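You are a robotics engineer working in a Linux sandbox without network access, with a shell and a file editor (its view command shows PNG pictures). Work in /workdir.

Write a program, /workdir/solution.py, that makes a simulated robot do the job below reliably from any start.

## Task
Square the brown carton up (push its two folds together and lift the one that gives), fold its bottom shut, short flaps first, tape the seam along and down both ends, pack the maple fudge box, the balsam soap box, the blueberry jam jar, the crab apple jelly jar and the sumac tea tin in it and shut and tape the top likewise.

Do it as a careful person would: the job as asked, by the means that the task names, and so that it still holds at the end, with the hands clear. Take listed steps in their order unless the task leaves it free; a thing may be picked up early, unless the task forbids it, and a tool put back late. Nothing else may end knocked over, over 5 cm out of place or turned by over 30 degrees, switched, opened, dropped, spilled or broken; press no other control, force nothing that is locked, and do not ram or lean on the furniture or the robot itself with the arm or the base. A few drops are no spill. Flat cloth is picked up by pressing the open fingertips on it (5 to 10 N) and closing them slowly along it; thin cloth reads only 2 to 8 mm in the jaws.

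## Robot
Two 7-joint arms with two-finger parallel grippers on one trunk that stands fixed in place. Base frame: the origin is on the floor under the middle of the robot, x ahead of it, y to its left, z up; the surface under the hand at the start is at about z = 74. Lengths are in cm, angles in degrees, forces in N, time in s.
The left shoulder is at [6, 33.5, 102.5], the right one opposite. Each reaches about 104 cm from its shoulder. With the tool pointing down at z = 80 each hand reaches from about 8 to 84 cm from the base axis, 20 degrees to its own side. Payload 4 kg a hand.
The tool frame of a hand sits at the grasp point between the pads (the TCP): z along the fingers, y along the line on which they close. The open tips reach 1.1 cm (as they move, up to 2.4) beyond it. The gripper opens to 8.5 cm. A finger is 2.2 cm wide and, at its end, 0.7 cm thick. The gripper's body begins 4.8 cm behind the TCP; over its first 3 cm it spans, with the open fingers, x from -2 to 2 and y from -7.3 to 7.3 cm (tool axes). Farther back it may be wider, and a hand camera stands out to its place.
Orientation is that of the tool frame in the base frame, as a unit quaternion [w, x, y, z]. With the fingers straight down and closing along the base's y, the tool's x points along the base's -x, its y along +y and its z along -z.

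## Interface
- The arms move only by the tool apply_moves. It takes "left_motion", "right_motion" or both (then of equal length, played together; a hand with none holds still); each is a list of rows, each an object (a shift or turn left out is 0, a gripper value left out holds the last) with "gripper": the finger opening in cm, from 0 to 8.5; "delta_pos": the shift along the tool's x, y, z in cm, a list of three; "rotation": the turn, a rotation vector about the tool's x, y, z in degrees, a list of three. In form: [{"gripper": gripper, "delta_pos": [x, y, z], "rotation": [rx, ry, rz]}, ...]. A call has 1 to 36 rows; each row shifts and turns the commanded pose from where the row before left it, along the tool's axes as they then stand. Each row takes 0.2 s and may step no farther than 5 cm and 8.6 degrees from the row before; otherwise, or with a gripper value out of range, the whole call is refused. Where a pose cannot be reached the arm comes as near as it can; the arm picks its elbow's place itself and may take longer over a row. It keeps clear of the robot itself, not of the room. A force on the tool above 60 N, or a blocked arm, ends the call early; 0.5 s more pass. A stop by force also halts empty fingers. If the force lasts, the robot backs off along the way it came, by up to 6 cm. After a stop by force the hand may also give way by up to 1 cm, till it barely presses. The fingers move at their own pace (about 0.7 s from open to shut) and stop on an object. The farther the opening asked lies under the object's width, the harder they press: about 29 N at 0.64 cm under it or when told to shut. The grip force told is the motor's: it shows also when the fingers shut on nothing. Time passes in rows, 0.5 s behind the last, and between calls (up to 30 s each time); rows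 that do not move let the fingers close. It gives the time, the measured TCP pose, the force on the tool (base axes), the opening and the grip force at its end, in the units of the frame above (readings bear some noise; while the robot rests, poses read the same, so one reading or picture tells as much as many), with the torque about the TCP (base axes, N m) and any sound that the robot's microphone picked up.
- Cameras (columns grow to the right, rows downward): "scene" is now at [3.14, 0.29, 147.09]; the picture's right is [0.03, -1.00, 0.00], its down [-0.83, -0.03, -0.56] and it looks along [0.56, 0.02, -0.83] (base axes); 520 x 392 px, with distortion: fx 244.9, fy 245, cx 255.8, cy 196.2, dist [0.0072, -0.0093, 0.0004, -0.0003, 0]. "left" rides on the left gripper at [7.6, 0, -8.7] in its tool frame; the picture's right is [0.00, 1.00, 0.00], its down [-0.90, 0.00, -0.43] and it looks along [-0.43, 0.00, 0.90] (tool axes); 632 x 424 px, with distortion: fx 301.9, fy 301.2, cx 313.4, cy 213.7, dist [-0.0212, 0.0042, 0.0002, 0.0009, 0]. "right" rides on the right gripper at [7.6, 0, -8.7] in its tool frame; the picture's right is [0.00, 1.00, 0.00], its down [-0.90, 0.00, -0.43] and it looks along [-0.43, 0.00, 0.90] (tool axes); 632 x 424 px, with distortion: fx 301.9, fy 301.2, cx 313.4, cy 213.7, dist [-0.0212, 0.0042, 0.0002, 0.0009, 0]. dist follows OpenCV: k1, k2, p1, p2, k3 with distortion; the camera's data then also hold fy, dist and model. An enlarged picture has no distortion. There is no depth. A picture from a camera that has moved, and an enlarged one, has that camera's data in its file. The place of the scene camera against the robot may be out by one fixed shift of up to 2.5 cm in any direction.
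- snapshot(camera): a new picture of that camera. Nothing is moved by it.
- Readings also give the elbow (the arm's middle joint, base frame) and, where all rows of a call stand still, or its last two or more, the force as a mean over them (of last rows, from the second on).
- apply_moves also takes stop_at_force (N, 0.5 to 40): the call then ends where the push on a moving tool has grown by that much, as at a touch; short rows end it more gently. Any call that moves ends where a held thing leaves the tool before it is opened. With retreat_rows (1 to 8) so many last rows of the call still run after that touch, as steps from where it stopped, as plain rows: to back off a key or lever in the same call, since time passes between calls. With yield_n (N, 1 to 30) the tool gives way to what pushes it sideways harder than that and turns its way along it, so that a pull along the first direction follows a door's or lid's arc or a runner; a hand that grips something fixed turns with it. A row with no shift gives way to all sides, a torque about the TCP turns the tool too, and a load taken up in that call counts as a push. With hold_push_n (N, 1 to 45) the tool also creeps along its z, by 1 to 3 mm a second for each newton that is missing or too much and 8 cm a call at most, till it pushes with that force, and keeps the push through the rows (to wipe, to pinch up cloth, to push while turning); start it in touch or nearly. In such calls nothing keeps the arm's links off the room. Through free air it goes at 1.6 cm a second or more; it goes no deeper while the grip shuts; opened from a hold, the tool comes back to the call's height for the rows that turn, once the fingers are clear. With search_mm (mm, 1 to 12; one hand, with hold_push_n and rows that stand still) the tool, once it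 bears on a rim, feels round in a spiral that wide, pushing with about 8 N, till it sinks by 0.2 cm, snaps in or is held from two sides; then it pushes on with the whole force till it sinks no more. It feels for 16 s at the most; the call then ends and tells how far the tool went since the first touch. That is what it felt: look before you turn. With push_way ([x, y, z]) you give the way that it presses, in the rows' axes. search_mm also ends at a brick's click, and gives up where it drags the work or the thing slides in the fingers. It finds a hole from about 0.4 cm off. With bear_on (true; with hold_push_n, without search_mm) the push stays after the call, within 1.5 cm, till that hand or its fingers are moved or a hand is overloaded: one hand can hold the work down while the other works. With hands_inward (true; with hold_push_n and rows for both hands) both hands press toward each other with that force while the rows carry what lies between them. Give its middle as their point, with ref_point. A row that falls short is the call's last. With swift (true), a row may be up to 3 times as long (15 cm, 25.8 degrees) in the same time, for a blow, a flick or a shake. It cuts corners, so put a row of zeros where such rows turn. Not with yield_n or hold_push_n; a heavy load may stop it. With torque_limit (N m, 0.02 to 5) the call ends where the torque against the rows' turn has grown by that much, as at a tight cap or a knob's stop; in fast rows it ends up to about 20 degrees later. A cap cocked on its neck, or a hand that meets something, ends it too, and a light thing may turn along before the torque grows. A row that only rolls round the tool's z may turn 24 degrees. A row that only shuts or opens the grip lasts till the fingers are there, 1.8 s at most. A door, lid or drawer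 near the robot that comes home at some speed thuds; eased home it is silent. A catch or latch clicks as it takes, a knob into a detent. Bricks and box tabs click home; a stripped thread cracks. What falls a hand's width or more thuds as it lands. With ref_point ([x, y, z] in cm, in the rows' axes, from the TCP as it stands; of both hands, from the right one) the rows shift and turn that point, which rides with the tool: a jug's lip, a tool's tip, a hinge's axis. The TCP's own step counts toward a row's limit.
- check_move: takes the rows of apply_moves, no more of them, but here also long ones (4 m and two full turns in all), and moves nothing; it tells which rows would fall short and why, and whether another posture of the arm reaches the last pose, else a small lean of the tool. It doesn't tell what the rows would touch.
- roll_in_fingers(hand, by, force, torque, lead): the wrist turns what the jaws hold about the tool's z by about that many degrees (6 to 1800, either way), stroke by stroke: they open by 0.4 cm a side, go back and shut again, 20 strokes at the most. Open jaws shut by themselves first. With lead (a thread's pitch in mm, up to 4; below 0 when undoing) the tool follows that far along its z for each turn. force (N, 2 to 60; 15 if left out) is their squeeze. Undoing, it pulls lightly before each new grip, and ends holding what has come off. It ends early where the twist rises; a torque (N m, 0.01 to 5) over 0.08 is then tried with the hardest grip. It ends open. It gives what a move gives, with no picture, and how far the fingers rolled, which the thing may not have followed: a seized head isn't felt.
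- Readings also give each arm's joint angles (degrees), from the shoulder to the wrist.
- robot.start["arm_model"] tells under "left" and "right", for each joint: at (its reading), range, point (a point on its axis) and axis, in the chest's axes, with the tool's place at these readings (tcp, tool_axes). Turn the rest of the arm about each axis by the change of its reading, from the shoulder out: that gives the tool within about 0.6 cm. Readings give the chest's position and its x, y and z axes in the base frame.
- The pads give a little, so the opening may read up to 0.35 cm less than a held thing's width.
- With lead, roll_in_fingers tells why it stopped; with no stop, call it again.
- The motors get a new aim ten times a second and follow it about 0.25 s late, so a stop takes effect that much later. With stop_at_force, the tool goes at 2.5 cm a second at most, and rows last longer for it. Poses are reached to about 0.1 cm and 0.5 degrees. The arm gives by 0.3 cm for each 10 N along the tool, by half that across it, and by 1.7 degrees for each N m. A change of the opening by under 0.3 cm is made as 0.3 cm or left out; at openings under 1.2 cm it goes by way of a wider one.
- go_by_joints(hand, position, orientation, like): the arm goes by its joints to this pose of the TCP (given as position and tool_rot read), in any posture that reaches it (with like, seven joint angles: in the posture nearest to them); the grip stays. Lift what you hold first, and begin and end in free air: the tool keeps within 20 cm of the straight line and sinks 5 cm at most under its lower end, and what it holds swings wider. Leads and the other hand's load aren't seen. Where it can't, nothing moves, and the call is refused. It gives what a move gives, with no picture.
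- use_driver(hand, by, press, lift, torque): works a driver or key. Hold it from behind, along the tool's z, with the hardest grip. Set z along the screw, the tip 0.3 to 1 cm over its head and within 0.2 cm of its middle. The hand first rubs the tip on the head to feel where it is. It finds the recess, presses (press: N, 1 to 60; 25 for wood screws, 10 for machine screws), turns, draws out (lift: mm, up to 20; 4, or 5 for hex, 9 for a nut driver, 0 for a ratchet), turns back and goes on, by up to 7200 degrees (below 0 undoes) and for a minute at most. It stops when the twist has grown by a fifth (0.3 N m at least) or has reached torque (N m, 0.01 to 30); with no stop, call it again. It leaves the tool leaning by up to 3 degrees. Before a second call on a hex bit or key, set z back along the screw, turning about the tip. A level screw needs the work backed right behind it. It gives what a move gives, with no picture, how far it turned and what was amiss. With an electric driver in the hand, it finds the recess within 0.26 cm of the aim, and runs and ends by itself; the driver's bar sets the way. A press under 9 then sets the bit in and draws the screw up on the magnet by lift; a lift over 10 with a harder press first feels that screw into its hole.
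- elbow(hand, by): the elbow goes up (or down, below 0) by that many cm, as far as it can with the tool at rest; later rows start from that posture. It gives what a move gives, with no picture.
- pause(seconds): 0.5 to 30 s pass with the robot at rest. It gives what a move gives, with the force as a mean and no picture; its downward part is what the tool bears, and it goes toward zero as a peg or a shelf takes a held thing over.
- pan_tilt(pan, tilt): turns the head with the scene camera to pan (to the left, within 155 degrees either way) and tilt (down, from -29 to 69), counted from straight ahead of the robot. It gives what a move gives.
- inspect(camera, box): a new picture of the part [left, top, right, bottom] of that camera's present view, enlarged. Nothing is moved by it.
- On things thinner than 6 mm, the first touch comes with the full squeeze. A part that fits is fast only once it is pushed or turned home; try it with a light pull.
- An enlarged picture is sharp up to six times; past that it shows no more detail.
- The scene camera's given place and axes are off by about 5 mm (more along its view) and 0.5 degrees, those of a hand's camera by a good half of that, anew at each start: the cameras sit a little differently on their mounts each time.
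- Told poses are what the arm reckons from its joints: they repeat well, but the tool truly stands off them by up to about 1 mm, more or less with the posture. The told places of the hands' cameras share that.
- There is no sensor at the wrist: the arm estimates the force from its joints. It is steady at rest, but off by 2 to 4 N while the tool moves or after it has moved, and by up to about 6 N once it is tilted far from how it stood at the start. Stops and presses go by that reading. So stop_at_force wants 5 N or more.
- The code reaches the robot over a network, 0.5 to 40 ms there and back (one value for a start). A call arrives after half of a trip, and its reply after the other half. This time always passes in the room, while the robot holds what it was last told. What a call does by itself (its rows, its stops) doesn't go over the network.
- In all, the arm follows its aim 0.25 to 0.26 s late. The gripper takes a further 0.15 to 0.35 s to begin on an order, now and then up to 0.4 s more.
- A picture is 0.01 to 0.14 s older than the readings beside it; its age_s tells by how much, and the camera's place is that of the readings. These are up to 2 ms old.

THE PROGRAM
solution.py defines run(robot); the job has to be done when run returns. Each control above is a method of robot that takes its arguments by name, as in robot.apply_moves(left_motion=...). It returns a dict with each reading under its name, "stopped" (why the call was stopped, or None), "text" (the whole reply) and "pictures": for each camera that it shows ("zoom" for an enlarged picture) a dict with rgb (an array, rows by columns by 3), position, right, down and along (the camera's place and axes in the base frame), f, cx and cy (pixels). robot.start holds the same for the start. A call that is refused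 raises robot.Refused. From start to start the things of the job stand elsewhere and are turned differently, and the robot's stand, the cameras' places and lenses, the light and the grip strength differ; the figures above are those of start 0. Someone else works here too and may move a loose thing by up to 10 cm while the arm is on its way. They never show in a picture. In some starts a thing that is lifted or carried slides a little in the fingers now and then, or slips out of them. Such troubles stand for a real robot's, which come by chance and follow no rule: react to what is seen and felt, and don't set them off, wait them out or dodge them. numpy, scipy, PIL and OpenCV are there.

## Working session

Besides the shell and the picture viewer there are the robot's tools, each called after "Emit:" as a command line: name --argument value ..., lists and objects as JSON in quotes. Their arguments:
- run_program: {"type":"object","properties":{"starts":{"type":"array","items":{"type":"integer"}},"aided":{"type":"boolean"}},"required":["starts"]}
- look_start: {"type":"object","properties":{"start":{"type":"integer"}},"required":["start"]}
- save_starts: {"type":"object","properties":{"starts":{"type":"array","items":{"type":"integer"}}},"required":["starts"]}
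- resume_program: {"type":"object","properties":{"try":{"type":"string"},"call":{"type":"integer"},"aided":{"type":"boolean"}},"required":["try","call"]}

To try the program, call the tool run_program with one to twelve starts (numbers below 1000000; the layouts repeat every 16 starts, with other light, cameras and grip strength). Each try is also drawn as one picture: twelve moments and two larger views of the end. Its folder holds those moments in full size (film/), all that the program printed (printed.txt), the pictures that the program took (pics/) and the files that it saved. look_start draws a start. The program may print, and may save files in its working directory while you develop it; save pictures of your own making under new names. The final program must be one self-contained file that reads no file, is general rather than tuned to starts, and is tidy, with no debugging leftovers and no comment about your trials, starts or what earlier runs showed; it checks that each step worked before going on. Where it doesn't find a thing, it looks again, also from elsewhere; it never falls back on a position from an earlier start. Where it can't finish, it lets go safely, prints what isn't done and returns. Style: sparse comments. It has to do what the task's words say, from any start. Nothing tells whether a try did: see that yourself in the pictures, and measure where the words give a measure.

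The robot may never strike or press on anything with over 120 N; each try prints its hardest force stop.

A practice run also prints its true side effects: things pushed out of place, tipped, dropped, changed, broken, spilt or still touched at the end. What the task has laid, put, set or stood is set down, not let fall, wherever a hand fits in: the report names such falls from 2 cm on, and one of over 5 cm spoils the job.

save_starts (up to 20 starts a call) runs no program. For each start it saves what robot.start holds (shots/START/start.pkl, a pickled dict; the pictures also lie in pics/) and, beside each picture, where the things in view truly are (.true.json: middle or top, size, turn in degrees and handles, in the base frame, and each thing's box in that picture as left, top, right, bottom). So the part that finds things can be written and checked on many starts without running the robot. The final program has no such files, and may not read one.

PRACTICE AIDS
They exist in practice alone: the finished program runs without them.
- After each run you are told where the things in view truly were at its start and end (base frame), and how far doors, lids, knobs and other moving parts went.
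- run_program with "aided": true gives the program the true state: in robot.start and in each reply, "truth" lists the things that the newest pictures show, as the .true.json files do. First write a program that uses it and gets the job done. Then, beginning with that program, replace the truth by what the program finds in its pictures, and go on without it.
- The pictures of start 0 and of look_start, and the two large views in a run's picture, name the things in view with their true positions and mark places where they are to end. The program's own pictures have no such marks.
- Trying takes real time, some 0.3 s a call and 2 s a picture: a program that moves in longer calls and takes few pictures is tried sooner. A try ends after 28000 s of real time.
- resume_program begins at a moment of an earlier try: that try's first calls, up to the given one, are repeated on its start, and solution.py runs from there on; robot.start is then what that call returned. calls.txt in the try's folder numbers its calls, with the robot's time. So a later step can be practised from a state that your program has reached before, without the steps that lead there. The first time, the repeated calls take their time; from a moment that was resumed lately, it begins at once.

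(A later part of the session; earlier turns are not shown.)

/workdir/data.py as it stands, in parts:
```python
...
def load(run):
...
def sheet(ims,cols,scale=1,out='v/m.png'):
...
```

```bash
cd /workdir && cat src/dev_run.py src/dev_check.py b.py mock.py mall.sh lg ed.py; nproc; free -g
```

```text
import base64, json, pickle, sys, time, traceback
LOG = open('log.txt', 'w')
TT = {}
CALLS = [0]


def log(*a):
    print(*a, file=LOG, flush=True)


def keep(kind, r, T=None):
    for cam, pic in r['pictures'].items():
        pic = dict(pic)
        pic['png'] = cv2.imencode('.png', pic.pop('rgb')[..., ::-1])[1].tobytes()
        with open('data.pkl', 'ab') as f:
            pickle.dump({'kind': kind, 'cam': cam, 'call': CALLS[0], 'pic': pic, 'truth': r.get('truth'),
                         'now': {k: v for k, v in r.items() if k not in ('pictures', 'truth', 'text')}}, f)


def brief(truth):
    T = {t['name'].replace('brown carton ', ''): t for t in truth or []}
    c = T.get('brown carton')
    ab = lambda n: ''.join(w[0] for w in n.split())
    return (('%s %s/%s ' % (c['centre'], round(c['yaw']), c['tilt']) if c else '') +
            ' '.join('%s=%.0f' % (ab(n), t['now']) for n, t in sorted(T.items()) if 'now' in t and ('lap' in n or n == 'left wall')))


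class Counted:
    def __init__(self, robot):
        self._r, self.start, self.Refused, self.step = robot, robot.start, robot.Refused, -1

    def __getattr__(self, name):
        f = getattr(self._r, name)

        def call(**kw):
            CALLS[0] += 1
            where = [fr for fr in traceback.extract_stack()[:-1] if fr.name not in ('move', 'go', 'swing', 'grip', 'bear', 'lift_off', 'roll', 'travel', 'see', 'park')][-1]
            try:
                r = f(**kw)
            except self.Refused as e:
                log(CALLS[0], name, 'REFUSED', str(e)[:150])
                raise
            if r.get('truth'):
                TT.update({t['name']: dict(t, call=CALLS[0]) for t in r['truth']})
            if name in ('snapshot', 'inspect'):
                keep([fr.name for fr in traceback.extract_stack()[:-1] if fr.name not in ('wide', 'close_up', 'from_hand', '<listcomp>')][-1], r)
                return r
            hs = [h for h in HANDS if h + '_motion' in kw or kw.get('hand') == h]
            text = ' '.join('%s%s F%s g%.1f/%.0f' % (h[0], np.round(r[h + '_position'], 1).tolist(), np.round(r[h + '_force']).astype(int).tolist(), r[h + '_finger_gap'], r[h + '_grip_force']) for h in hs).replace(', ', ',')
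            log(CALLS[0], 't%.0f' % r.get('time_s', 0), '%s:%d' % (where.name, where.lineno), name[:4], text, r.get('stopped') or '', r.get('heard') or '',
                *[k for k in r if 'reach' in k], *(['q%s' % np.round(r[h + '_joint angles']).astype(int).tolist() for h in hs] if name != 'apply_moves' or any('reach' in k for k in r) else []), *(['like%s' % np.round(kw['like']).astype(int).tolist()] if 'like' in kw and np.abs(A(kw['like']) - r[hs[0] + '_joint angles']).max() > 8 else []), brief(r.get('truth')) if not hs or (self.step in TRUTH) else '')
            if name == 'apply_moves' and self.step in SNAP:
                CALLS[0] += 1
                s = self._r.inspect(camera='scene', box=BOX) if BOX else self._r.snapshot(camera='scene')
                log('   ', CALLS[0], brief(s.get('truth')))
            return r
        return call


def run(robot):
    robot = Counted(robot)
    job = Job(robot)
    if STATE:
        st = pickle.loads(base64.b64decode(STATE))
        CALLS[0] = st['calls']
        fix = lambda v: Spot(*v[1:]) if isinstance(v, tuple) and len(v) and isinstance(v[0], str) and v[0] == 'Spot' else {k: fix(x) for k, x in v.items()} if isinstance(v, dict) else tuple(map(fix, v)) if isinstance(v, tuple) else v
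        job.__dict__.update(fix(st['job'])); job.eyes.__dict__.update(fix(st['eyes']))
        job.hands.blocks, job.hands.aim = st['blocks'], st['aim']
    for i, (name, step) in enumerate(job.steps()):
        if not FIRST <= i <= LAST:
            continue
        robot.step = i
        flat = lambda v: ('Spot', v.c, v.yaw) if isinstance(v, Spot) else {k: flat(x) for k, x in v.items()} if isinstance(v, dict) else tuple(map(flat, v)) if isinstance(v, tuple) else v
        part = lambda o: flat({k: v for k, v in o.__dict__.items() if k not in ('hands', 'eyes', 'robot')})
        pickle.dump({'calls': CALLS[0], 'job': part(job), 'eyes': part(job.eyes), 'blocks': job.hands.blocks, 'aim': job.hands.aim}, open('state%d.pkl' % i, 'wb'))
        log('=== step', i, name, 'after call', CALLS[0])
        try:
            job.do(step) if hasattr(job, 'do') else step()
        except (Trouble, robot.Refused) as trouble:
            print('Stopped in step', i, name, ':', trouble, 'line', traceback.extract_tb(sys.exc_info()[2])[-2].lineno, 'call', CALLS[0])
            break
    else:
        i += 1
        pickle.dump({'calls': CALLS[0], 'job': part(job), 'eyes': part(job.eyes), 'blocks': job.hands.blocks, 'aim': job.hands.aim}, open('state%d.pkl' % (LAST + 1), 'wb'))
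        print('done; calls', CALLS[0], 'cpu %.0f' % time.process_time())
    robot.snapshot(camera='scene')


def tspot(n, z=TABLE):
    T = TT
    if n not in T:
        return None
    t = T[n]
    if n == 'brown carton' and z == TABLE:
        f = Spot(at_height(t['centre'], TABLE), t['yaw'] + 90); return Spot(f.at(l=-8.5), f.yaw)
    if n == 'brown carton':
        g = lambda k: A(T[n + k]['centre']) if n + k in T and T[n + k]['call'] >= t['call'] - 2 else None
        f, yaw = g(''), t['yaw']
        if g(' back wall') is not None:
            return Spot(at_height((f + g(' back wall')) / 2, z), yaw)
        for k in (' left wall', ' right wall', ' left top flap', ' right top flap'):
            if g(k) is not None:
                s = frame(yaw)[0]
                return Spot(at_height(g(k) - s * 12 * np.sign((g(k) - f) @ s), z), yaw)
        return None
    if n == 'red tape gun':
        g = Spot(at_height(t['centre'], GUN_LEVEL), t['yaw']); return Spot(g.at(-8.9, -1.67), g.yaw)
    return Spot(at_height(t['centre'], TABLE), t['yaw'])


SCORE = [0]
_fit = fit


def fit(*a, **k):
    r = _fit(*a, **k); SCORE[0] = r[1]
    return r


def report(what, n, found, z=TABLE):
    t = tspot(n, z)
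    if not found or not t:
        return log('EYE', CALLS[0], what, found and (found.c.round(1).tolist(), round(found.yaw)), 'score %.2f' % SCORE[0])
    log('EYE', CALLS[0], what, found.c[:2].round(1).tolist(), round(found.yaw), 'err', (-found.local(t.c)).round(2).tolist(),
        '%.1f' % (wrap(found.yaw - t.yaw, 180) if 'jar' not in n and 'tin' not in n else 0), 'score %.2f' % SCORE[0])


def checked(method, thing):
    f = getattr(Eyes, method)

    def call(self, *a, **k):
        r = f(self, *a, **k)
        if method == 'find_good':
            report('good ' + a[1][:5], a[1], r)
        elif method == 'carton':
            report(method, thing, r, a[0].c[2])
        elif thing:
            report(method, thing, r)
        else:
            log('EYE', CALLS[0], method, [(x.c.round(1).tolist(), round(x.yaw)) for x in r] if isinstance(r, tuple) else
                (r.c.round(1).tolist(), round(r.yaw)) if isinstance(r, Spot) else r if r is None else np.round(r, 2), 'score %.2f' % SCORE[0])
        if method == 'measure_cameras':
            log('EYE shifts', {k: v.round(2).tolist() for k, v in self.shift.items()}, round(self.turn, 2))
        return r
    setattr(Eyes, method, call)


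for _m, _t in (('flat_from_above', 'brown carton'), ('measure_hand_camera', 'brown carton'), ('measure_cameras', 'brown carton'), ('flat', 'brown carton'),
               ('carton', 'brown carton'), ('find_good', ''), ('gun', 'red tape gun'), ('gun_from_above', 'red tape gun'), ('leaflet', ''), ('borders', ''), ('gun_in_hand', '')):
    checked(_m, _t)
#!/usr/bin/env python3
"""b.py [final] [eyes=dev|real] [from=RUN:STEP] [last=N] [snap=1,2] [box=l,t,r,b]"""
import sys,glob,pickle,base64,ast
o=dict(a.split('=') if '=' in a else (a,1) for a in sys.argv[1:])
rd=lambda f:open('src/'+f).read()
if 'final' in o: s=rd('a_kin.py')+rd('b_hands.py')+rd('c_eyes.py')+rd('d_job.py')
else:
    e=rd('dev_eyes.py') if o.get('eyes','real')=='dev' else rd('c_eyes.py')+rd('dev_check.py')
    s=rd('a_kin.py')+rd('b_hands.py')+e+rd('d_job.py')+rd('dev_run.py')
    state,first=None,0
    if 'from' in o:
        run,first=o['from'].split(':'); first=int(first); d=sorted(glob.glob(f'runs/{run}*'))[-1]
        raw=open(f'{d}/state{first}.pkl','rb').read(); state=base64.b64encode(raw).decode()
        print('resume',d,'call',pickle.loads(raw)['calls'])
    ints=lambda k:[int(x) for x in o[k].split(',')] if k in o else []
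    s+=f"\n\nSTATE={state!r}\nFIRST,LAST={first},{int(o.get('last',99))}\nSNAP={ints('snap')}\nTRUTH={ints('truth')}\nBOX={ints('box')}\n"
ast.parse(s); open('solution.py','w').write(s)
import sys,time,copy,vis0
src=''.join(open('src/'+f).read() for f in ('a_kin.py','b_hands.py','c_eyes.py','d_job.py'))
exec(compile(src,'all.py','exec')); open('all.py','w').write(src)
EDGE=[32.5,18,32.5,18,23,33,27.5,23,18,18,32.5,22.5,22.5,18,18,28]
FOOT={0:(85,-20,0),2:(85,-10,0),5:(78,-15,0),6:(73,-15,0),10:(83,-25,0),15:(77,-10,0)}
import json,os
LAY=json.load(open('layouts.json')) if os.path.exists('layouts.json') else {}
class Refused(Exception): pass
class Mock:
    Refused=Refused
    def __init__(s,k):
        s.k=k; s.start=vis0.start(k); s.arm={h:Arm(s.start,h) for h in HANDS}
        s.q={h:np.radians([s.start[h+'_joint angles']]) for h in HANDS}
        s.cmd={h:tuple(x[0] for x in s.arm[h].forward(s.q[h])[:2]) for h in HANDS}
        s.gap={h:8.5 for h in HANDS}; s.calls=0; s.rows=0; s.swings=0; s.log={}; s.stage=''; s.job=None
    def reply(s,**kw):
        r={'stopped':None,'heard':'rip snap',**kw}
        for h in HANDS:
            x,y,z,w=Rot.from_matrix(s.cmd[h][1]).as_quat()
            r.update({h+'_position':s.cmd[h][0].tolist(),h+'_tool_rot':[w,x,y,z],h+'_force':[0,0,0],h+'_torque':[0,0,0],h+'_finger_gap':s.gap[h]+0.2,h+'_grip_force':20,h+'_joint angles':np.degrees(s.q[h][0]).tolist()})
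        s.calls+=1
        return r
    def note(s,key,v):
        d=s.log.setdefault(s.stage,{}); d[key]=min(d.get(key,99),v)
    def watch(s):
        H=s.job.hands; B={h:H.balls(h,s.q[h])[0] for h in HANDS}
        s.note('arms',(norm(B['left'][:,None]-B['right'])-BALL_RADII-BALL_RADII[:,None]).min())
        for h in HANDS:
            b=B[h]
            s.note('post',min((np.hypot(norm(b[:-2,:2]-f),np.maximum(b[:-2,2]-t,0))-r-BALL_RADII[:-2]).min() for f,t,r in POSTS))
            s.note('low',(b[5:,2]-BALL_RADII[5:]).min()-74)
            s.note('-strain',-s.arm[h].strain(s.q[h])[0])
            if 'leaflet' in H.blocks:
                c,ax,hf=H.blocks['leaflet']; s.note('leaf',(norm(np.maximum(np.abs((b-c)@ax)-hf,0))-BALL_RADII).min())
    def apply_moves(s,left_motion=None,right_motion=None,**kw):
        M={h:m for h,m in (('left',left_motion),('right',right_motion)) if m}
        n=len(next(iter(M.values()))); assert n<=36
        for i in range(n):
            for h,m in M.items():
                r=m[i]; p,R=s.cmd[h]
                assert norm(A(r['delta_pos']))<=5 and norm(A(r['rotation']))<=8.6
                s.cmd[h]=p+R@r['delta_pos'],R@Rot.from_rotvec(np.radians(r['rotation'])).as_matrix()
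                s.gap[h]=r.get('gripper',s.gap[h])
                s.q[h],ok=s.arm[h].solve(s.cmd[h],s.q[h],12)
                if not ok[0]:
                    print('   SHORT',s.stage,h,s.cmd[h][0].round(1),s.cmd[h][1][:,2].round(2),np.degrees(s.q[h][0]).round())
                    return s.reply(**{h+' hand out of reach':1})
            s.rows+=1
            if i%2==0 or i==n-1: s.watch()
        return s.reply()
    def go_by_joints(s,hand,position,orientation,like):
        w,x,y,z=orientation; s.cmd[hand]=A(position),Rot.from_quat([x,y,z,w]).as_matrix()
        s.q[hand],ok=s.arm[hand].solve(s.cmd[hand],np.radians([like]),20); assert ok[0]
        s.swings+=1
        return s.reply()
class Eyes(Eyes):
    def __init__(s,robot,hands):
        super().__init__(robot,hands); s.k=robot.k; T=s.T=vis0.truth(s.k); s.T.update(LAY.get(str(s.k),{}))
        c=T['brown carton']; y0=c['yaw']+90
        front=Spot(at_height(c['centre'],TABLE),y0); s.F=Spot(front.at(l=-8.5),y0)
        if 'red tape gun' in T: g=Spot(at_height(T['red tape gun']['centre'],GUN_LEVEL),T['red tape gun']['yaw'])
        else: g=Spot(at_height(front.c+[3,-42,0],GUN_LEVEL),y0+5)
        s.G=Spot(g.at(-8.5,-2.0),g.yaw)
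    def face(s,p): pass
    def from_hand(s,h): pass
    def sure(s,f,l=0): return s.F
    def flat_from_above(s,depth=0): return s.F
    def leaflet(s):
        T=s.T
        if 'carton leaflet' in T: L=Spot(at_height(T['carton leaflet']['centre'],TABLE),T['carton leaflet']['yaw']+90); return Spot(L.at(-8.9),L.yaw)
        return Spot([*FOOT[s.k][:2],TABLE],0)
    def borders(s,th): return Spot([EDGE[s.k],0,TABLE],0),Spot([0,LEFT[s.k],TABLE],-90)
    def goods(s,g): return g if g is not GOODS else {n:Spot(at_height(s.T[n]['centre'],TABLE),s.T[n]['yaw']) for n in GOODS}
    def good(s,n,g): return g[n]
    def flat(s,p): return p
    def gun(s,p): return p
    def gun_from_above(s): return s.G
    def carton(s,p,top): return p
    def gun_in_hand(s): return np.zeros(3)
def fit(*a,**k): return None
LEFT=[47,36,58,58,42,52,58,52,42,52,42,58,42,42,42,45]
class MJ(Job):
    def expect(s,ok,t):
        if 'reach' in t or 'free place' in t: Job.expect(s,ok,t)
    def shift_flat(s,by): s.eyes.F=Spot(s.flat.at(l=by),s.flat.yaw); s.moved.append('flat+%.1f'%by); Job.shift_flat(s,by)
    def feel_wall(s,pose_at,sign): s.hands.go(right=pose_at(0)); return 0
    def set_aside(s,n):
        a=s.goods[n].c; Job.set_aside(s,n); s.moved.append('%s%s>%s'%(n[:4],a[:2].round().astype(int).tolist(),s.goods[n].c[:2].round().astype(int).tolist()))
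def why(H,hand,poses):
    for n in range(1,len(poses)+1):
        if not len(H.rate(hand,poses[:n])[0]):
            return '%s pose %d/%d %s z%s x%s alone:%d'%(hand,n,len(poses),poses[n-1][0].round(1),poses[n-1][1][:,2].round(2),poses[n-1][1][:,0].round(2),len(H.rate(hand,poses[n-1:n])[0]))
    return hand+' reachable; cost %.1f'%H.cost(hand,poses)
def best(s,options):
    try: return Job.best(s,options)
    except Trouble:
        for o in options[:6]: print('      ',*[why(s.hands,h,o[h]) for h in HANDS if h in o])
        raise
MJ.best=best
_travel=Hands.travel
def travel(s,hand,poses,gap=None):
    try: return _travel(s,hand,poses,gap)
    except Trouble:
        print('      ',why(s,hand,poses),'clear',s.clearance(hand,s.rate(hand,poses)[0][:4]).round(1) if len(s.rate(hand,poses)[0]) else '',s.clearance(hand,s.joints(hand)[None])); raise
Hands.travel=travel
if __name__=='__main__':
  for k in map(int,sys.argv[1:]):
    r=Mock(k); j=r.job=MJ(r); j.moved=[]; t0=time.time(); res='ok'
    for name,step in j.steps():
        r.stage=name
        try: step()
        except Trouble as t: res='FAIL %s: %s'%(name,t); break
    print(k,res,'work',j.work.c[:2].round(1),round(j.work.yaw),'calls',r.calls,'rows',r.rows,'swings',r.swings,'T~%d'%(r.rows*0.2+r.swings*4.5+(r.calls-r.swings)*0.6),'cpu %.0f'%(time.time()-t0),*j.moved)
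    lim={'arms':-2.5,'post':3,'low':6,'-strain':-2,'leaf':2}
    for st,d in r.log.items():
        bad={a:round(float(v),1) for a,v in d.items() if v<lim[a]}
        if bad: print('    ',st,bad)
(python3 mock.py 0 1 2 3 4 5 6 7 > /tmp/a.txt & python3 mock.py 8 9 10 11 12 13 14 15 > /tmp/b.txt; wait; cat /tmp/a.txt /tmp/b.txt)
#!/bin/bash
# lg RUN_START from to [width]
awk -v a=$2 -v b=$3 '{n=($1=="EYE")?$2:$1} n+0>=a && n+0<=b' runs/$1*/log.txt | sed 's/, /,/g; s/ appl / /; s/the commanded pose is now.*//; s/the held thing left the tool/LEFT/' | cut -c1-${4:-130}
class F:
    def __init__(s,f): s.f='src/'+f if '/' not in f else f; s.s=open(s.f).read()
    def __call__(s,a,b,n=1):
        assert s.s.count(a)==n,(s.s.count(a),a)
        s.s=s.s.replace(a,b); open(s.f,'w').write(s.s)
    def cut(s,a,b,new):
        i=s.s.index(a); j=s.s.index(b,i) if b else len(s.s); s.s=s.s[:i]+new+s.s[j:]; open(s.f,'w').write(s.s)
2
               total        used        free      shared  buff/cache   available
Mem:               3           0           3           0           0           3
Swap:              0           0           0
```

```bash
cd /workdir && ls runs/ | tail -12; ls runs/046_start41; grep -n "=== step" runs/046_start41/log.txt; ./lg 046_start41 20 112 150
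```

```text
044_start25
044_start26
044_start27
045_start32
045_start33
045_start37
045_start41
046_start32
046_start33
046_start37
046_start41
047_start32
calls.txt
data.pkl
film.png
log.txt
printed.txt
solution.py
state0.pkl
state1.pkl
state2.pkl
state3.pkl
state4.pkl
state5.pkl
state6.pkl
1:=== step 0 finding the things after call 0
28:=== step 1 making room after call 27
66:=== step 2 squaring the carton up after call 52
83:=== step 3 folding the first short flap after call 70
102:=== step 4 standing the carton up after call 88
116:=== step 5 shutting the bottom after call 101
147:=== step 6 taping the bottom after call 133
EYE 21 flat_from_above [43.4,-14.4] -6 err [-0.77,-0.05,-2.08] 0.5 score 0.79
EYE 21 measure_cameras [44.2,-14.4] -7 err [0.02,0.08,-0.0] 0.3 score 0.79
EYE 22 leaflet ([63.2,-15.7,74.0],-17) score 0.56
EYE 24 gun_from_above [29.7,-45.0] 8 err [0.21,-0.01,-0.0] 0.1 score 1.72
EYE 25 good maple [39.3,21.8] 4 err [0.33,0.13,-0.0] -1.3 score 0.74
EYE 25 good balsa [47.1,12.7] -97 err [-0.15,0.28,-0.0] -0.1 score 0.77
EYE 25 good blueb [25.6,8.4] 0 err [0.05,0.05,-0.0] 0.0 score 0.86
EYE 25 good crab  [28.1,23.3] 0 err [0.12,0.17,-0.0] 0.0 score 0.89
EYE 25 good sumac [58.7,10.9] 0 err [0.14,0.05,-0.0] 0.0 score 0.80
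EYE 27 borders [([18.0,0.0,74.0],0),([-0.0,52.5,74.0],-90)] score 0.80
28 t48 pick:976 l[47.0,12.8,93.6] F[-3,0,1] g8.5/0   
EYE 29 good balsa [46.9,12.9] -97 err [-0.28,0.08,-0.0] 0.1 score 0.74
30 t50 pick:986 l[46.9,12.9,84.6] F[0,0,0] g6.8/0   
31 t54 pick:987 l[46.9,12.9,76.6] F[-1,-2,1] g6.8/0   
32 t56 pick:988 l[46.9,12.9,76.6] F[0,-2,1] g4.8/20   
33 t58 place:998 l[53.0,23.0,83.0] F[1,2,0] g4.3/0 stopped in row 8 (left hand): LEFT; 
34 t59 place:1004 l[53.0,23.0,83.0] F[0,2,0] g5.8/0   
35 t62 find_goods:864 l[34.0,45.0,103.0] F[1,-1,-1] g5.8/0   
EYE 36 good maple [39.3,21.8] 4 err [0.26,0.14,-0.0] -1.1 score 0.74
EYE 36 good balsa [51.6,20.3] -97 err [-0.23,0.38,-0.0] -1.2 score 0.77
EYE 36 good blueb [25.6,8.5] 0 err [0.02,0.05,-0.0] 0.0 score 0.85
EYE 36 good crab  [28.1,23.3] 0 err [0.09,0.19,-0.0] 0.0 score 0.89
EYE 36 good sumac [58.7,11.0] 0 err [0.13,0.05,-0.0] 0.0 score 0.81
37 t66 pick:976 l[34.0,45.0,103.0] F[1,-1,-1] g8.5/0   
38 t69 pick:976 l[58.7,11.0,94.5] F[2,0,-2] g8.5/0   
EYE 39 good sumac [58.7,10.9] 0 err [0.09,0.04,-0.0] 0.0 score 0.79
40 t70 pick:986 l[58.7,11.0,85.4] F[0,1,1] g7.1/0   
41 t74 pick:987 l[58.6,11.1,77.4] F[2,0,0] g7.1/0   
42 t77 pick:988 l[58.7,10.9,77.5] F[1,0,-1] g5.0/20   
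43 t79 place:998 l[63.4,14.9,81.7] F[-1,2,17] g5.0/20   
44 t80 place:1000 l[63.4,14.9,80.9] F[0,1,-3] g5.0/20 stopped in row 2 (left hand): the force on the tool changed by as much as was asked; the command
45 t82 find_goods:864 go_b l[51.8,31.6,92.3] F[0,-2,-1] g5.0/19   
46 t85 find_goods:864 go_b l[34.0,45.0,103.0] F[1,1,-2] g5.0/20   
EYE 47 good maple [39.2,21.8] 4 err [0.26,0.14,-0.0] -1.0 score 0.75
EYE 47 good balsa [51.6,20.2] -97 err [-0.2,0.39,-0.0] -1.1 score 0.77
EYE 47 good blueb [25.6,8.4] 0 err [0.03,0.04,-0.0] 0.0 score 0.87
EYE 47 good crab  [28.1,23.3] 0 err [0.12,0.19,-0.0] 0.0 score 0.89
EYE 47 good sumac None score 0.41
48 t88 goods:705 l[34.0,45.0,103.0] F[1,1,-2] g8.5/0  thud 
49 t91 goods:705 l[40.0,25.1,105.9] F[-1,2,0] g8.5/0   
EYE 50 good sumac [67.2,-8.9] 0 err [42.94,-40.92,-0.0] 0.0 score 0.52
51 t93 find_goods:864 l[34.1,44.9,103.0] F[0,1,0] g8.5/0   
EYE 52 good maple [39.2,21.8] 4 err [0.26,0.14,-0.0] -1.0 score 0.75
EYE 52 good balsa [51.6,20.3] -97 err [-0.22,0.41,-0.0] -1.3 score 0.77
EYE 52 good blueb [25.6,8.4] 0 err [0.03,0.04,-0.0] 0.0 score 0.86
EYE 52 good crab  [28.1,23.3] 0 err [0.12,0.2,-0.0] 0.0 score 0.90
EYE 52 good sumac [24.7,32.6] 0 err [0.36,0.59,-0.0] 0.0 score 0.64
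53 t99 shift_flat:1056 r[44.0,-14.6,88.4] F[0,1,1] g8.5/0   [45.2,-6.0,74.2] -97/0 bbf=0 btf=0 fbf=0 ftf=0 lbf=0 lw=2 rbf=-0
54 t101 shift_flat:1057 r[44.0,-14.6,76.7] F[1,0,2] g8.5/0   [45.2,-6.0,74.2] -97/0 bbf=0 btf=0 fbf=0 ftf=0 lw=2 rbf=-0 rtf=-0
55 t103 shift_flat:1058 r[44.1,-14.6,76.5] F[-1,-1,9] g8.6/0   [45.2,-6.0,74.2] -97/0 bbf=0 btf=0 fbf=0 ftf=0 lw=2 rbf=-0 rtf=-0
56 t106 shift_flat:1059 r[44.8,-9.3,76.5] F[-1,-4,7] g8.6/0   [46.0,-1.0,74.2] -97/0 bbf=0 btf=0 fbf=0 ftf=0 lbf=0 ltf=0 lw=2
57 t107 shift_flat:1060 r[44.8,-9.2,80.2] F[0,0,0] g8.5/0   [46.0,-1.0,74.2] -97/0 bbf=0 btf=0 fbf=0 ftf=0 lbf=0 ltf=0 lw=2
58 t110 shift_flat:1061 r[33.9,-45.1,103.0] F[0,0,1] g8.5/0   [46.0,-1.0,74.2] -97/0 bbf=0 btf=0 rbf=-0 rtf=-0
EYE 60 flat_from_above [45.0,-9.4] -7 err [-0.01,0.07,-0.0] -0.1 score 0.78
61 t118 square:1093 go_b l[41.1,28.0,96.4] F[1,-2,0] g8.5/0   [46.0,-1.0,74.2] -97/0 bbf=0 fbf=0 ftf=0 lbf=0 ltf=0 lw=2 rbf=-0
62 t126 square:1093 go_b l[47.7,13.4,93.3] F[2,0,0] g8.5/0   [46.0,-1.0,74.2] -97/0 bbf=0 btf=0 fbf=0 ftf=0 lbf=0 ltf=0 lw=2
63 t127 square:1093 r[42.1,-32.3,93.6] F[1,0,0] g8.5/0   [46.0,-1.0,74.2] -97/0 btf=0 lbf=0 ltf=0 lw=2 rbf=-0 rtf=-0
EYE 65 flat [45.0,-9.3] -7 err [0.0,0.18,-0.0] -0.2 score 1.28
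66 t128 square:1103 l[47.9,13.5,78.7] F[-2,-1,0] g5.0/0 r[42.1,-32.2,79.1] F[0,0,1] g5.0/0   [46.0,-1.0,74.2] -97/0 btf=0 lbf=0 ltf=0 lw=2 rbf=-0 rtf=
67 t130 square:1104 l[47.9,13.5,76.2] F[0,0,1] g5.0/0 r[42.1,-32.2,76.6] F[0,-1,1] g5.0/0   [46.0,-1.0,74.2] -97/0 btf=0 lbf=0 ltf=0 lw=2 rbf=-0 rtf=-
68 t132 square:1110 l[47.8,12.4,76.2] F[2,14,3] g5.0/0 r[42.4,-31.0,78.1] F[-1,-15,1] g5.0/1   [46.0,-0.8,74.2] -97/0 ftf=0 lbf=0 ltf=0 lw=7 rbf=-0 rt
69 t136 square:1112 l[46.8,10.0,76.2] F[2,7,1] g5.1/1 r[42.6,-30.8,85.8] F[0,-5,0] g5.0/0   [45.3,-3.5,74.2] -96/0 ftf=0 lbf=0 ltf=0 lw=35 rbf=-0 rtf=
70 t139 square:1114 l[42.3,-1.4,76.3] F[0,9,0] g5.0/1 r[42.2,-29.6,93.0] F[1,-6,3] g5.0/0   [42.2,-15.4,74.5] -90/1 bbf=0 btf=0 lbf=0 ltf=0 lw=90 rbf=
71 t141 lock:1133 r[42.3,-29.6,92.9] F[0,-6,14] g5.1/4   [42.2,-15.4,74.5] -90/1 bbf=0 btf=0 lbf=0 ltf=0 lw=90 rbf=-0 rtf=-0
72 t143 lock:1135 r[42.3,-29.6,93.0] F[0,-6,12] g5.1/3   [42.2,-15.4,74.5] -90/1 bbf=0 btf=0 lbf=0 ltf=0 lw=90 rbf=-0 rtf=-0
73 t145 lock:1139 l[42.2,2.4,95.4] F[0,0,-1] g5.0/0   [42.2,-15.4,74.2] -90/0 bbf=0 btf=0 lbf=0 ltf=0 lw=90 rbf=-0 rtf=-0
74 t147 press:1128 l[42.2,-5.0,94.2] F[1,0,0] g5.0/0   [42.2,-15.4,74.2] -90/0 bbf=0 btf=0 lbf=0 ltf=0 lw=90 rbf=-0 rtf=-0
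75 t149 press:1130 l[42.2,-5.0,94.0] F[-3,0,9] g5.2/3   [42.2,-15.4,74.2] -90/0 bbf=0 btf=0 lbf=0 ltf=0 lw=89 rbf=-0 rtf=-0
76 t150 lock:1142 r[42.2,-29.9,94.3] F[1,0,0] g5.0/0 stopped in row 3 (right hand): LEFT; 
77 t151 lock:1142 r[42.2,-30.3,95.7] F[0,0,0] g5.0/0   [42.3,-15.4,74.2] -90/0 bbf=0 btf=0 lbf=0 ltf=0 lw=88 rbf=-0 rtf=-0
78 t153 press:1128 r[42.2,-17.3,93.8] F[0,0,1] g7.1/0   [42.3,-15.4,74.2] -90/0 bbf=0 btf=0 lbf=0 ltf=0 lw=88 rbf=-0 rtf=-0
79 t156 press:1130 r[42.2,-17.3,93.5] F[-2,-1,17] g7.2/6   [42.3,-15.4,74.2] -90/0 bbf=0 btf=0 lbf=0 ltf=0 lw=88 rbf=-0 rtf=-0
80 t156 lock:1145 l[42.3,-5.0,94.5] F[0,2,-1] g5.0/0 stopped in row 2 (left hand): LEFT; 
81 t158 lock:1145 l[42.3,-5.3,96.6] F[-1,1,-2] g5.0/0   [42.3,-15.4,74.2] -90/0 bbf=0 btf=0 lbf=0 ltf=0 lw=88 rbf=-0 rtf=-0
82 t159 lock:1146 l[42.3,4.0,98.8] F[0,1,0] g0.0/15   [42.3,-15.4,74.2] -90/0 bbf=0 btf=0 lbf=0 ltf=0 lw=88 rbf=-0 rtf=-0
83 t167 lock:1162 go_b l[39.0,4.6,96.4] F[-1,2,-1] g0.0/16   [42.3,-15.3,74.2] -90/0 bbf=0 btf=0 lbf=0 ltf=0 lw=88 rbf=-0 rtf=-0
84 t175 lock:1162 go_b l[35.6,5.2,98.0] F[1,1,0] g0.0/15   [42.3,-15.3,74.2] -90/0 bbf=0 btf=0 lbf=0 ltf=0 lw=88 rbf=-0 rtf=-0
85 t181 lock:1163 l[36.4,-8.3,80.3] F[-5,2,0] g0.0/16   [42.4,-15.3,74.2] -90/0 bbf=0 btf=0 fbf=0 lbf=98 ltf=0 lw=88 rbf=-0
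86 t185 lock:1164 l[35.6,5.3,98.0] F[-1,-1,1] g0.0/15   [42.4,-15.3,74.2] -90/0 bbf=0 btf=0 lbf=50 ltf=0 lw=88 rbf=-0 rtf=-0
87 t186 lock:1165 r[42.2,-17.3,94.0] F[0,1,0] g8.0/0 stopped in row 3 (right hand): LEFT; 
88 t188 lock:1165 r[42.4,-17.4,97.5] F[0,0,0] g7.0/0   [42.4,-15.3,74.2] -90/0 bbf=0 btf=0 lbf=50 ltf=0 lw=86 rbf=-0 rtf=-0
89 t190 tumble:1209 l[35.6,5.3,98.0] F[-1,-1,2] g6.0/0   [42.4,-15.3,74.2] -90/0 bbf=0 btf=0 lbf=50 ltf=0 lw=86 rbf=-0 rtf=-0
90 t196 tumble:1209 go_b l[36.9,5.0,92.5] F[0,-1,1] g6.0/0   [42.4,-15.3,74.2] -90/0 bbf=0 btf=0 lbf=50 ltf=0 lw=86 rbf=-0 rtf=-0
91 t202 tumble:1209 go_b l[42.2,2.5,96.3] F[-2,-1,-1] g6.0/0   [42.4,-15.3,74.2] -90/0 bbf=0 btf=0 lbf=50 ltf=0 lw=86 rbf=-0 rtf=-0
92 t204 tumble:1209 r[42.4,-17.4,97.5] F[0,0,0] g6.0/0   [42.4,-15.3,74.2] -90/0 bbf=0 btf=0 lbf=50 ltf=0 lw=86 rbf=-0 rtf=-0
93 t205 tumble:1209 go_b r[44.3,-23.1,98.7] F[0,0,0] g6.0/0   [42.4,-15.3,74.2] -90/0 bbf=0 btf=0 lbf=50 ltf=0 lw=86 rbf=-0 rtf=-0
94 t207 tumble:1209 go_b r[42.2,-34.0,96.3] F[0,0,0] g6.0/0   [42.4,-15.3,74.2] -90/0 bbf=0 btf=0 lbf=50 ltf=0 lw=86 rbf=-0 rtf=-0
95 t209 tumble:1210 l[42.2,1.1,86.3] F[0,0,1] g6.0/0 r[42.3,-32.4,86.3] F[0,0,1] g6.0/0   [42.4,-15.3,74.2] -90/0 bbf=0 lbf=50 ltf=0 lw=86 rbf=-0 rtf=
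96 t211 tumble:1212 l[42.4,-1.4,86.3] F[-2,13,1] g6.1/1 r[42.4,-30.0,86.4] F[0,-11,-1] g6.0/1   [42.5,-15.0,74.2] -90/1 bbf=0 lbf=50 ltf=0 lw=86 rbf=-
97 t218 tumble:1215 l[41.1,5.1,88.9] F[-3,12,0] g6.2/4 r[41.2,-23.2,89.0] F[2,-14,0] g6.1/4   [30.9,-8.9,88.6] -90/90 bbf=0 btf=0 lbf=49 ltf=0 lw=89 r
98 t219 tumble:1216 l[41.1,5.0,87.8] F[-2,11,6] g6.2/5 r[41.2,-23.3,87.8] F[2,-16,5] g6.3/7   [30.9,-8.9,87.6] -90/90 bbf=0 btf=0 lbf=49 ltf=0 lw=88 r
99 t220 tumble:1217 l[40.9,5.8,87.5] F[0,-1,0] g5.9/0 r[41.1,-23.9,87.5] F[1,-1,0] g5.9/0 stopped in row 3 (left hand): LEFT; 
100 t221 tumble:1217 l[41.0,7.2,87.5] F[-2,-1,0] g5.9/0 r[41.0,-25.2,87.5] F[0,0,-1] g5.9/0   [30.8,-8.4,87.6] -89/90 btf=-0 lbf=49 ltf=0 lw=86 rbf=-0
101 t222 tumble:1218 l[41.0,11.2,91.6] F[-1,-2,-1] g5.9/0 r[41.0,-29.2,91.5] F[1,0,-2] g5.9/0   [30.8,-8.4,87.6] -89/90 bbf=0 lbf=49 ltf=0 lw=86 rbf=-
102 t225 shut:1281 l[33.9,45.0,103.1] F[1,0,0] g5.9/0   [30.8,-8.4,87.6] -89/90 bbf=0 btf=-0 fbf=-2 ftf=1 rbf=-0 rtf=-0
103 t228 shut:1281 r[34.0,-44.9,103.1] F[1,1,1] g5.9/0   [30.8,-8.4,87.6] -89/90 bbf=0 fbf=-2 ftf=1 lw=86 rbf=-0 rtf=-0
EYE 105 carton [39.7,-9.2] 90 err [-0.29,-0.27,-0.0] -0.5 score 0.57
106 t238 take_by_flap:1254 go_b r[47.6,-18.6,112.2] F[0,0,1] g5.9/0   [30.8,-8.4,87.6] -89/90 bbf=0 btf=-0 fbf=-2 lbf=49 lw=86 rbf=-0 rtf=-0
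107 t240 take_by_flap:1254 go_b r[48.4,-9.2,105.1] F[0,0,2] g5.9/0   [30.8,-8.4,87.6] -89/90 bbf=0 btf=-0 fbf=-2 lbf=49 lw=86 rbf=-0 rtf=-0
108 t244 take_by_flap:1255 r[48.4,-9.2,97.6] F[0,1,2] g5.9/0   [30.8,-8.4,87.6] -89/90 bbf=0 btf=-0 fbf=-2 lbf=49 lw=86 rbf=-0 rtf=-0
109 t246 take_by_flap:1256 r[48.4,-9.2,97.6] F[0,1,2] g0.4/17   [31.1,-8.3,87.6] -89/90 bbf=0 btf=-0 fbf=-2 lbf=49 lw=85 rbf=-0 rtf=-0
110 t249 take_by_flap:1258 r[43.2,-16.9,97.6] F[1,0,2] g0.4/17   [36.8,-0.8,87.7] -155/90 bbf=0 btf=-0 fbf=-2 lbf=49 lw=85 rbf=-0 rtf=-0
EYE 112 carton [40.1,-9.1] 25 err [0.11,-0.26,-0.0] 0.1 score 0.56
```

```bash
cd /workdir && cat data.py vt.py vis0.py; python3 -c "
from data import *
D=load('046_start41')
print([(d['call'],d['kind'],d['cam']) for d in D])
"; ./lg 046_start41 133 170 150
```

```text
import pickle,glob,cv2,numpy as np
def load(run):
    out=[]
    with open(sorted(glob.glob(f'runs/{run}/data.pkl'))[-1],'rb') as f:
        while True:
            try: d=pickle.load(f)
            except EOFError: break
            d['pic']['rgb']=cv2.imdecode(np.frombuffer(d['pic'].pop('png'),np.uint8),1)[...,::-1].copy()
            d['T']={t['name']:t for t in d['truth'] or []}
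            out.append(d)
    return out
def sheet(ims,cols,scale=1,out='v/m.png'):
    ims=[cv2.resize(i,None,fx=scale,fy=scale,interpolation=cv2.INTER_AREA) for i in ims]
    h=max(i.shape[0] for i in ims);w=max(i.shape[1] for i in ims)
    M=np.zeros((h*((len(ims)+cols-1)//cols),w*cols,3),np.uint8)
    for k,i in enumerate(ims):
        if i.ndim==2: i=np.repeat((np.clip(i,0,1)*255).astype(np.uint8)[...,None],3,2)
        M[k//cols*h:k//cols*h+i.shape[0],k%cols*w:k%cols*w+i.shape[1]]=i
    cv2.imwrite(out,M[...,::-1])
import sys,time,vis0
from data import load,sheet
exec(''.join(open('src/'+f).read() for f in ('a_kin.py','c_eyes.py')))
def tspot(T,n):
    t=T[n]
    if n=='brown carton':
        f=Spot(at_height(t['centre'],TABLE),t['yaw']+90); return Spot(f.at(l=-8.5),f.yaw)
    if n=='red tape gun':
        g=Spot(at_height(t['centre'],GUN_LEVEL),t['yaw']); return Spot(g.at(-8.9,-1.67),g.yaw)
    if n=='carton leaflet':
        L=Spot(at_height(t['centre'],TABLE),t['yaw']+90); return Spot(L.at(-9.65),L.yaw)
    return Spot(at_height(t['centre'],TABLE),t['yaw'])
def draw(im,v,shape,spot,col=(255,255,0)):
    for c in shape[1]+shape[2]:
        p,n=v.outline(c,spot,60); px=v.project(spot.c+p@rot(UP,spot.yaw).T)
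        for q in px: cv2.circle(im,(int(round(q[0]*8)),int(round(q[1]*8))),5,col,-1,cv2.LINE_AA,3)
def tbox(T,z):
    g=lambda n:A(T['brown carton'+n]['centre']) if 'brown carton'+n in T else None
    f=g(''); yaw=T['brown carton']['yaw']
    if g(' back wall') is not None: c=(f+g(' back wall'))/2
    elif g(' left wall') is not None and g(' right wall') is not None: c=(g(' left wall')+g(' right wall'))/2
    else:
        w=g(' left wall') if g(' left wall') is not None else g(' right wall'); s=frame(yaw)[0]
        if w is None: return None
        c=w-s*12*np.sign((w-f)@s)
    return Spot(at_height(c,z),wrap(yaw-45,180)+45)
import json,glob,pickle,numpy as np,cv2
A=np.array
def project(pic,P):
    d=A(P,float)-pic['position']; z=np.maximum(d@pic['along'],1e-3)
    x,y=d@pic['right']/z,d@pic['down']/z
    if 'dist' in pic:
        k1,k2,p1,p2,k3=pic['dist']; r=np.minimum(x*x+y*y,3); k=1+r*(k1+r*(k2+r*k3))
        x,y=x*k+2*p1*x*y+p2*(r+2*x*x),y*k+p1*(r+2*y*y)+2*p2*x*y
    return np.stack([pic['cx']+pic['f']*x,pic['cy']+pic.get('fy',pic['f'])*y],-1).astype(np.float32)
def truth(k):
    T={}
    for f in glob.glob(f'shots/{k}/pics/*.true.json'):
        d=json.load(open(f))
        for t in (d if isinstance(d,list) else d.get('things',d)): T[t['name']]=t
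    return T
def start(k): return pickle.load(open(f'shots/{k}/start.pkl','rb'))
[(6, 'face', 'scene'), (7, 'leaflet', 'scene'), (8, 'flat_from_above', 'scene'), (9, 'flat_from_above', 'zoom'), (11, 'measure_hand_camera', 'left'), (13, 'measure_hand_camera', 'left'), (16, 'measure_hand_camera', 'right'), (18, 'measure_hand_camera', 'right'), (20, 'flat_from_above', 'scene'), (21, 'flat_from_above', 'zoom'), (22, 'leaflet', 'scene'), (23, 'gun_from_above', 'scene'), (24, 'gun_from_above', 'right'), (25, 'goods', 'zoom'), (26, 'borders', 'scene'), (27, 'borders', 'left'), (29, 'good', 'left'), (36, 'goods', 'zoom'), (39, 'good', 'left'), (47, 'goods', 'zoom'), (50, 'goods', 'left'), (52, 'goods', 'zoom'), (59, 'flat_from_above', 'scene'), (60, 'flat_from_above', 'zoom'), (64, 'flat', 'left'), (65, 'flat', 'right'), (104, 'carton', 'zoom'), (105, 'carton', 'zoom'), (111, 'carton', 'zoom'), (112, 'carton', 'zoom'), (137, 'gun', 'right'), (143, 'gun_in_hand', 'right'), (153, 'run', 'scene')]
133 t312 shut:1325 r[47.3,-17.5,102.4] F[-1,-1,0] g5.9/0   [36.2,-1.0,87.6] -155/90 bbf=90 btf=1 fbf=90 lbf=90 lw=88 rbf=90 rtf=-0
134 t313 take_gun:1392 r[47.4,-17.4,102.4] F[-1,-1,0] g6.5/0   [36.2,-1.0,87.6] -155/90 bbf=90 btf=1 fbf=90 lbf=90 lw=88 rbf=90 rtf=-0
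135 t316 take_gun:1392 go_b r[42.6,-32.9,99.4] F[1,2,1] g6.5/0   [36.2,-1.0,87.6] -155/90 bbf=90 btf=1 fbf=90 ftf=1 lbf=90 rbf=90 rtf=-0
136 t319 take_gun:1392 go_b r[34.3,-44.3,96.9] F[0,1,1] g6.5/0   [36.2,-1.0,87.6] -155/90 bbf=90 btf=1 fbf=90 ftf=1 lbf=90 rbf=90 rtf=-0
EYE 137 gun [29.7,-45.1] 8 err [0.2,-0.12,-0.0] -0.0 score 0.71
138 t321 take_gun:1402 r[34.3,-44.4,82.8] F[-1,2,1] g6.5/0   [36.2,-1.0,87.6] -155/90 bbf=90 btf=1 fbf=90 lbf=90 rbf=90 rtf=-0
139 t323 take_gun:1403 r[34.3,-44.4,76.8] F[0,1,1] g6.5/0   [36.2,-1.0,87.6] -155/90 bbf=90 btf=1 fbf=90 lbf=90 rbf=90 rtf=-0
140 t324 take_gun:1404 r[34.4,-44.4,76.8] F[0,1,3] g2.2/20   [36.2,-1.0,87.6] -155/90 bbf=90 btf=1 fbf=90 lbf=90 rbf=90 rtf=-0
141 t328 take_gun:1406 r[34.4,-49.9,86.2] F[1,-1,-3] g2.2/20   [36.2,-1.0,87.6] -155/90 bbf=90 btf=1 fbf=90 lbf=90 rbf=90 rtf=-0
142 t334 take_gun:1407 r[57.2,-0.9,113.0] F[0,-1,-6] g2.2/20   [36.2,-1.0,87.6] -155/90 bbf=90 btf=0 fbf=90 lbf=90 rbf=90 rtf=-0
EYE 143 gun_in_hand None score 0.11
144 t336 tape:1440 r[57.0,-1.0,104.6] F[1,1,-3] g2.2/21   [36.2,-1.0,87.6] -155/90 bbf=90 fbf=90 lbf=90 lw=88 rbf=90 rtf=-0
145 t337 feel_wall:1416 r[56.8,-1.2,104.6] F[1,1,-4] g2.2/20   [36.2,-1.0,87.6] -155/90 bbf=90 fbf=90 lbf=90 lw=88 rbf=90 rtf=-0
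146 t338 feel_wall:1416 r[56.5,-1.3,104.6] F[1,1,-4] g2.2/20   [36.2,-1.0,87.6] -155/90 bbf=90 fbf=90 lbf=90 lw=88 rbf=90 rtf=-0
147 t339 feel_wall:1416 r[56.2,-1.3,104.6] F[2,1,-4] g2.2/21   [36.2,-1.0,87.6] -155/90 bbf=90 fbf=90 lbf=90 lw=88 rbf=90 rtf=-0
148 t340 feel_wall:1416 r[55.9,-1.5,104.6] F[2,1,-5] g2.2/20   [36.2,-1.0,87.6] -155/90 bbf=90 fbf=90 lbf=90 lw=88 rbf=90 rtf=-0
149 t340 feel_wall:1416 r[55.7,-1.6,104.7] F[2,2,-4] g2.2/21   [36.2,-1.0,87.6] -155/90 bbf=90 fbf=90 lbf=90 lw=88 rbf=90 rtf=-0
150 t341 feel_wall:1416 r[55.5,-1.7,104.7] F[4,1,-5] g2.2/21   [36.1,-1.0,87.7] -155/90 bbf=90 fbf=90 lbf=90 lw=88 rbf=90 rtf=-0
151 t342 feel_wall:1416 r[55.2,-1.8,104.6] F[5,2,-5] g2.2/21   [36.1,-1.0,87.7] -155/90 bbf=90 fbf=90 lbf=90 lw=88 rbf=90 rtf=-0
152 t345 tape:1443 r[58.8,-0.2,109.1] F[1,1,-5] g2.3/21   [36.0,-1.0,87.8] -155/90 bbf=90 btf=0 fbf=90 lbf=90 rbf=90 rtf=-0
```

```bash
cd /workdir && python3 -c "
from data import *
D={d['call']:d for d in load('046_start41')}
for c in (39,47,50,52,137,143,153):
    d=D[c]; print(c,{k:(v['centre'],v.get('yaw'),v.get('tilt')) for k,v in d['T'].items() if 'tin' in k or 'gun' in k})
print(D[39]['T'].keys())
sheet([D[c]['pic']['rgb'] for c in (39,47,50,137,143,153)],3,0.8)
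"
```

```text
39 {'sumac tea tin': ([58.6, 10.9, 77.1], -121.0, 0), 'red tape gun': ([38.1, -42.1, 76.9], 8.0, 0)}
47 {'sumac tea tin': ([32.8, 45.0, 99.5], -123.0, 13), 'red tape gun': ([38.1, -42.1, 76.9], 8.0, 0)}
50 {'sumac tea tin': ([24.3, 32.0, 76.5], -35.0, 89), 'red tape gun': ([38.1, -42.1, 76.9], 8.0, 0)}
52 {'sumac tea tin': ([24.3, 32.0, 76.5], -35.0, 89), 'red tape gun': ([38.1, -42.1, 76.9], 8.0, 0)}
137 {'sumac tea tin': ([24.3, 32.0, 76.5], -35.0, 89)}
143 {'sumac tea tin': ([24.3, 32.0, 76.5], -35.0, 89), 'red tape gun': ([58.1, 0.7, 108.4], 124.0, 105)}
153 {'sumac tea tin': ([24.3, 32.0, 76.5], -35.0, 89), 'red tape gun': ([58.9, 1.0, 104.2], 157.0, 104)}
dict_keys(['brown carton', 'maple fudge box', 'brown carton inside', 'balsam soap box', 'blueberry jam jar', 'crab apple jelly jar', 'sumac tea tin', 'brown carton left top flap', 'red tape gun', 'brown carton left wall', 'brown carton front top flap', 'brown carton left bottom flap', 'carton leaflet', 'brown carton front bottom flap', 'brown carton right bottom flap', 'brown carton right wall'])
```

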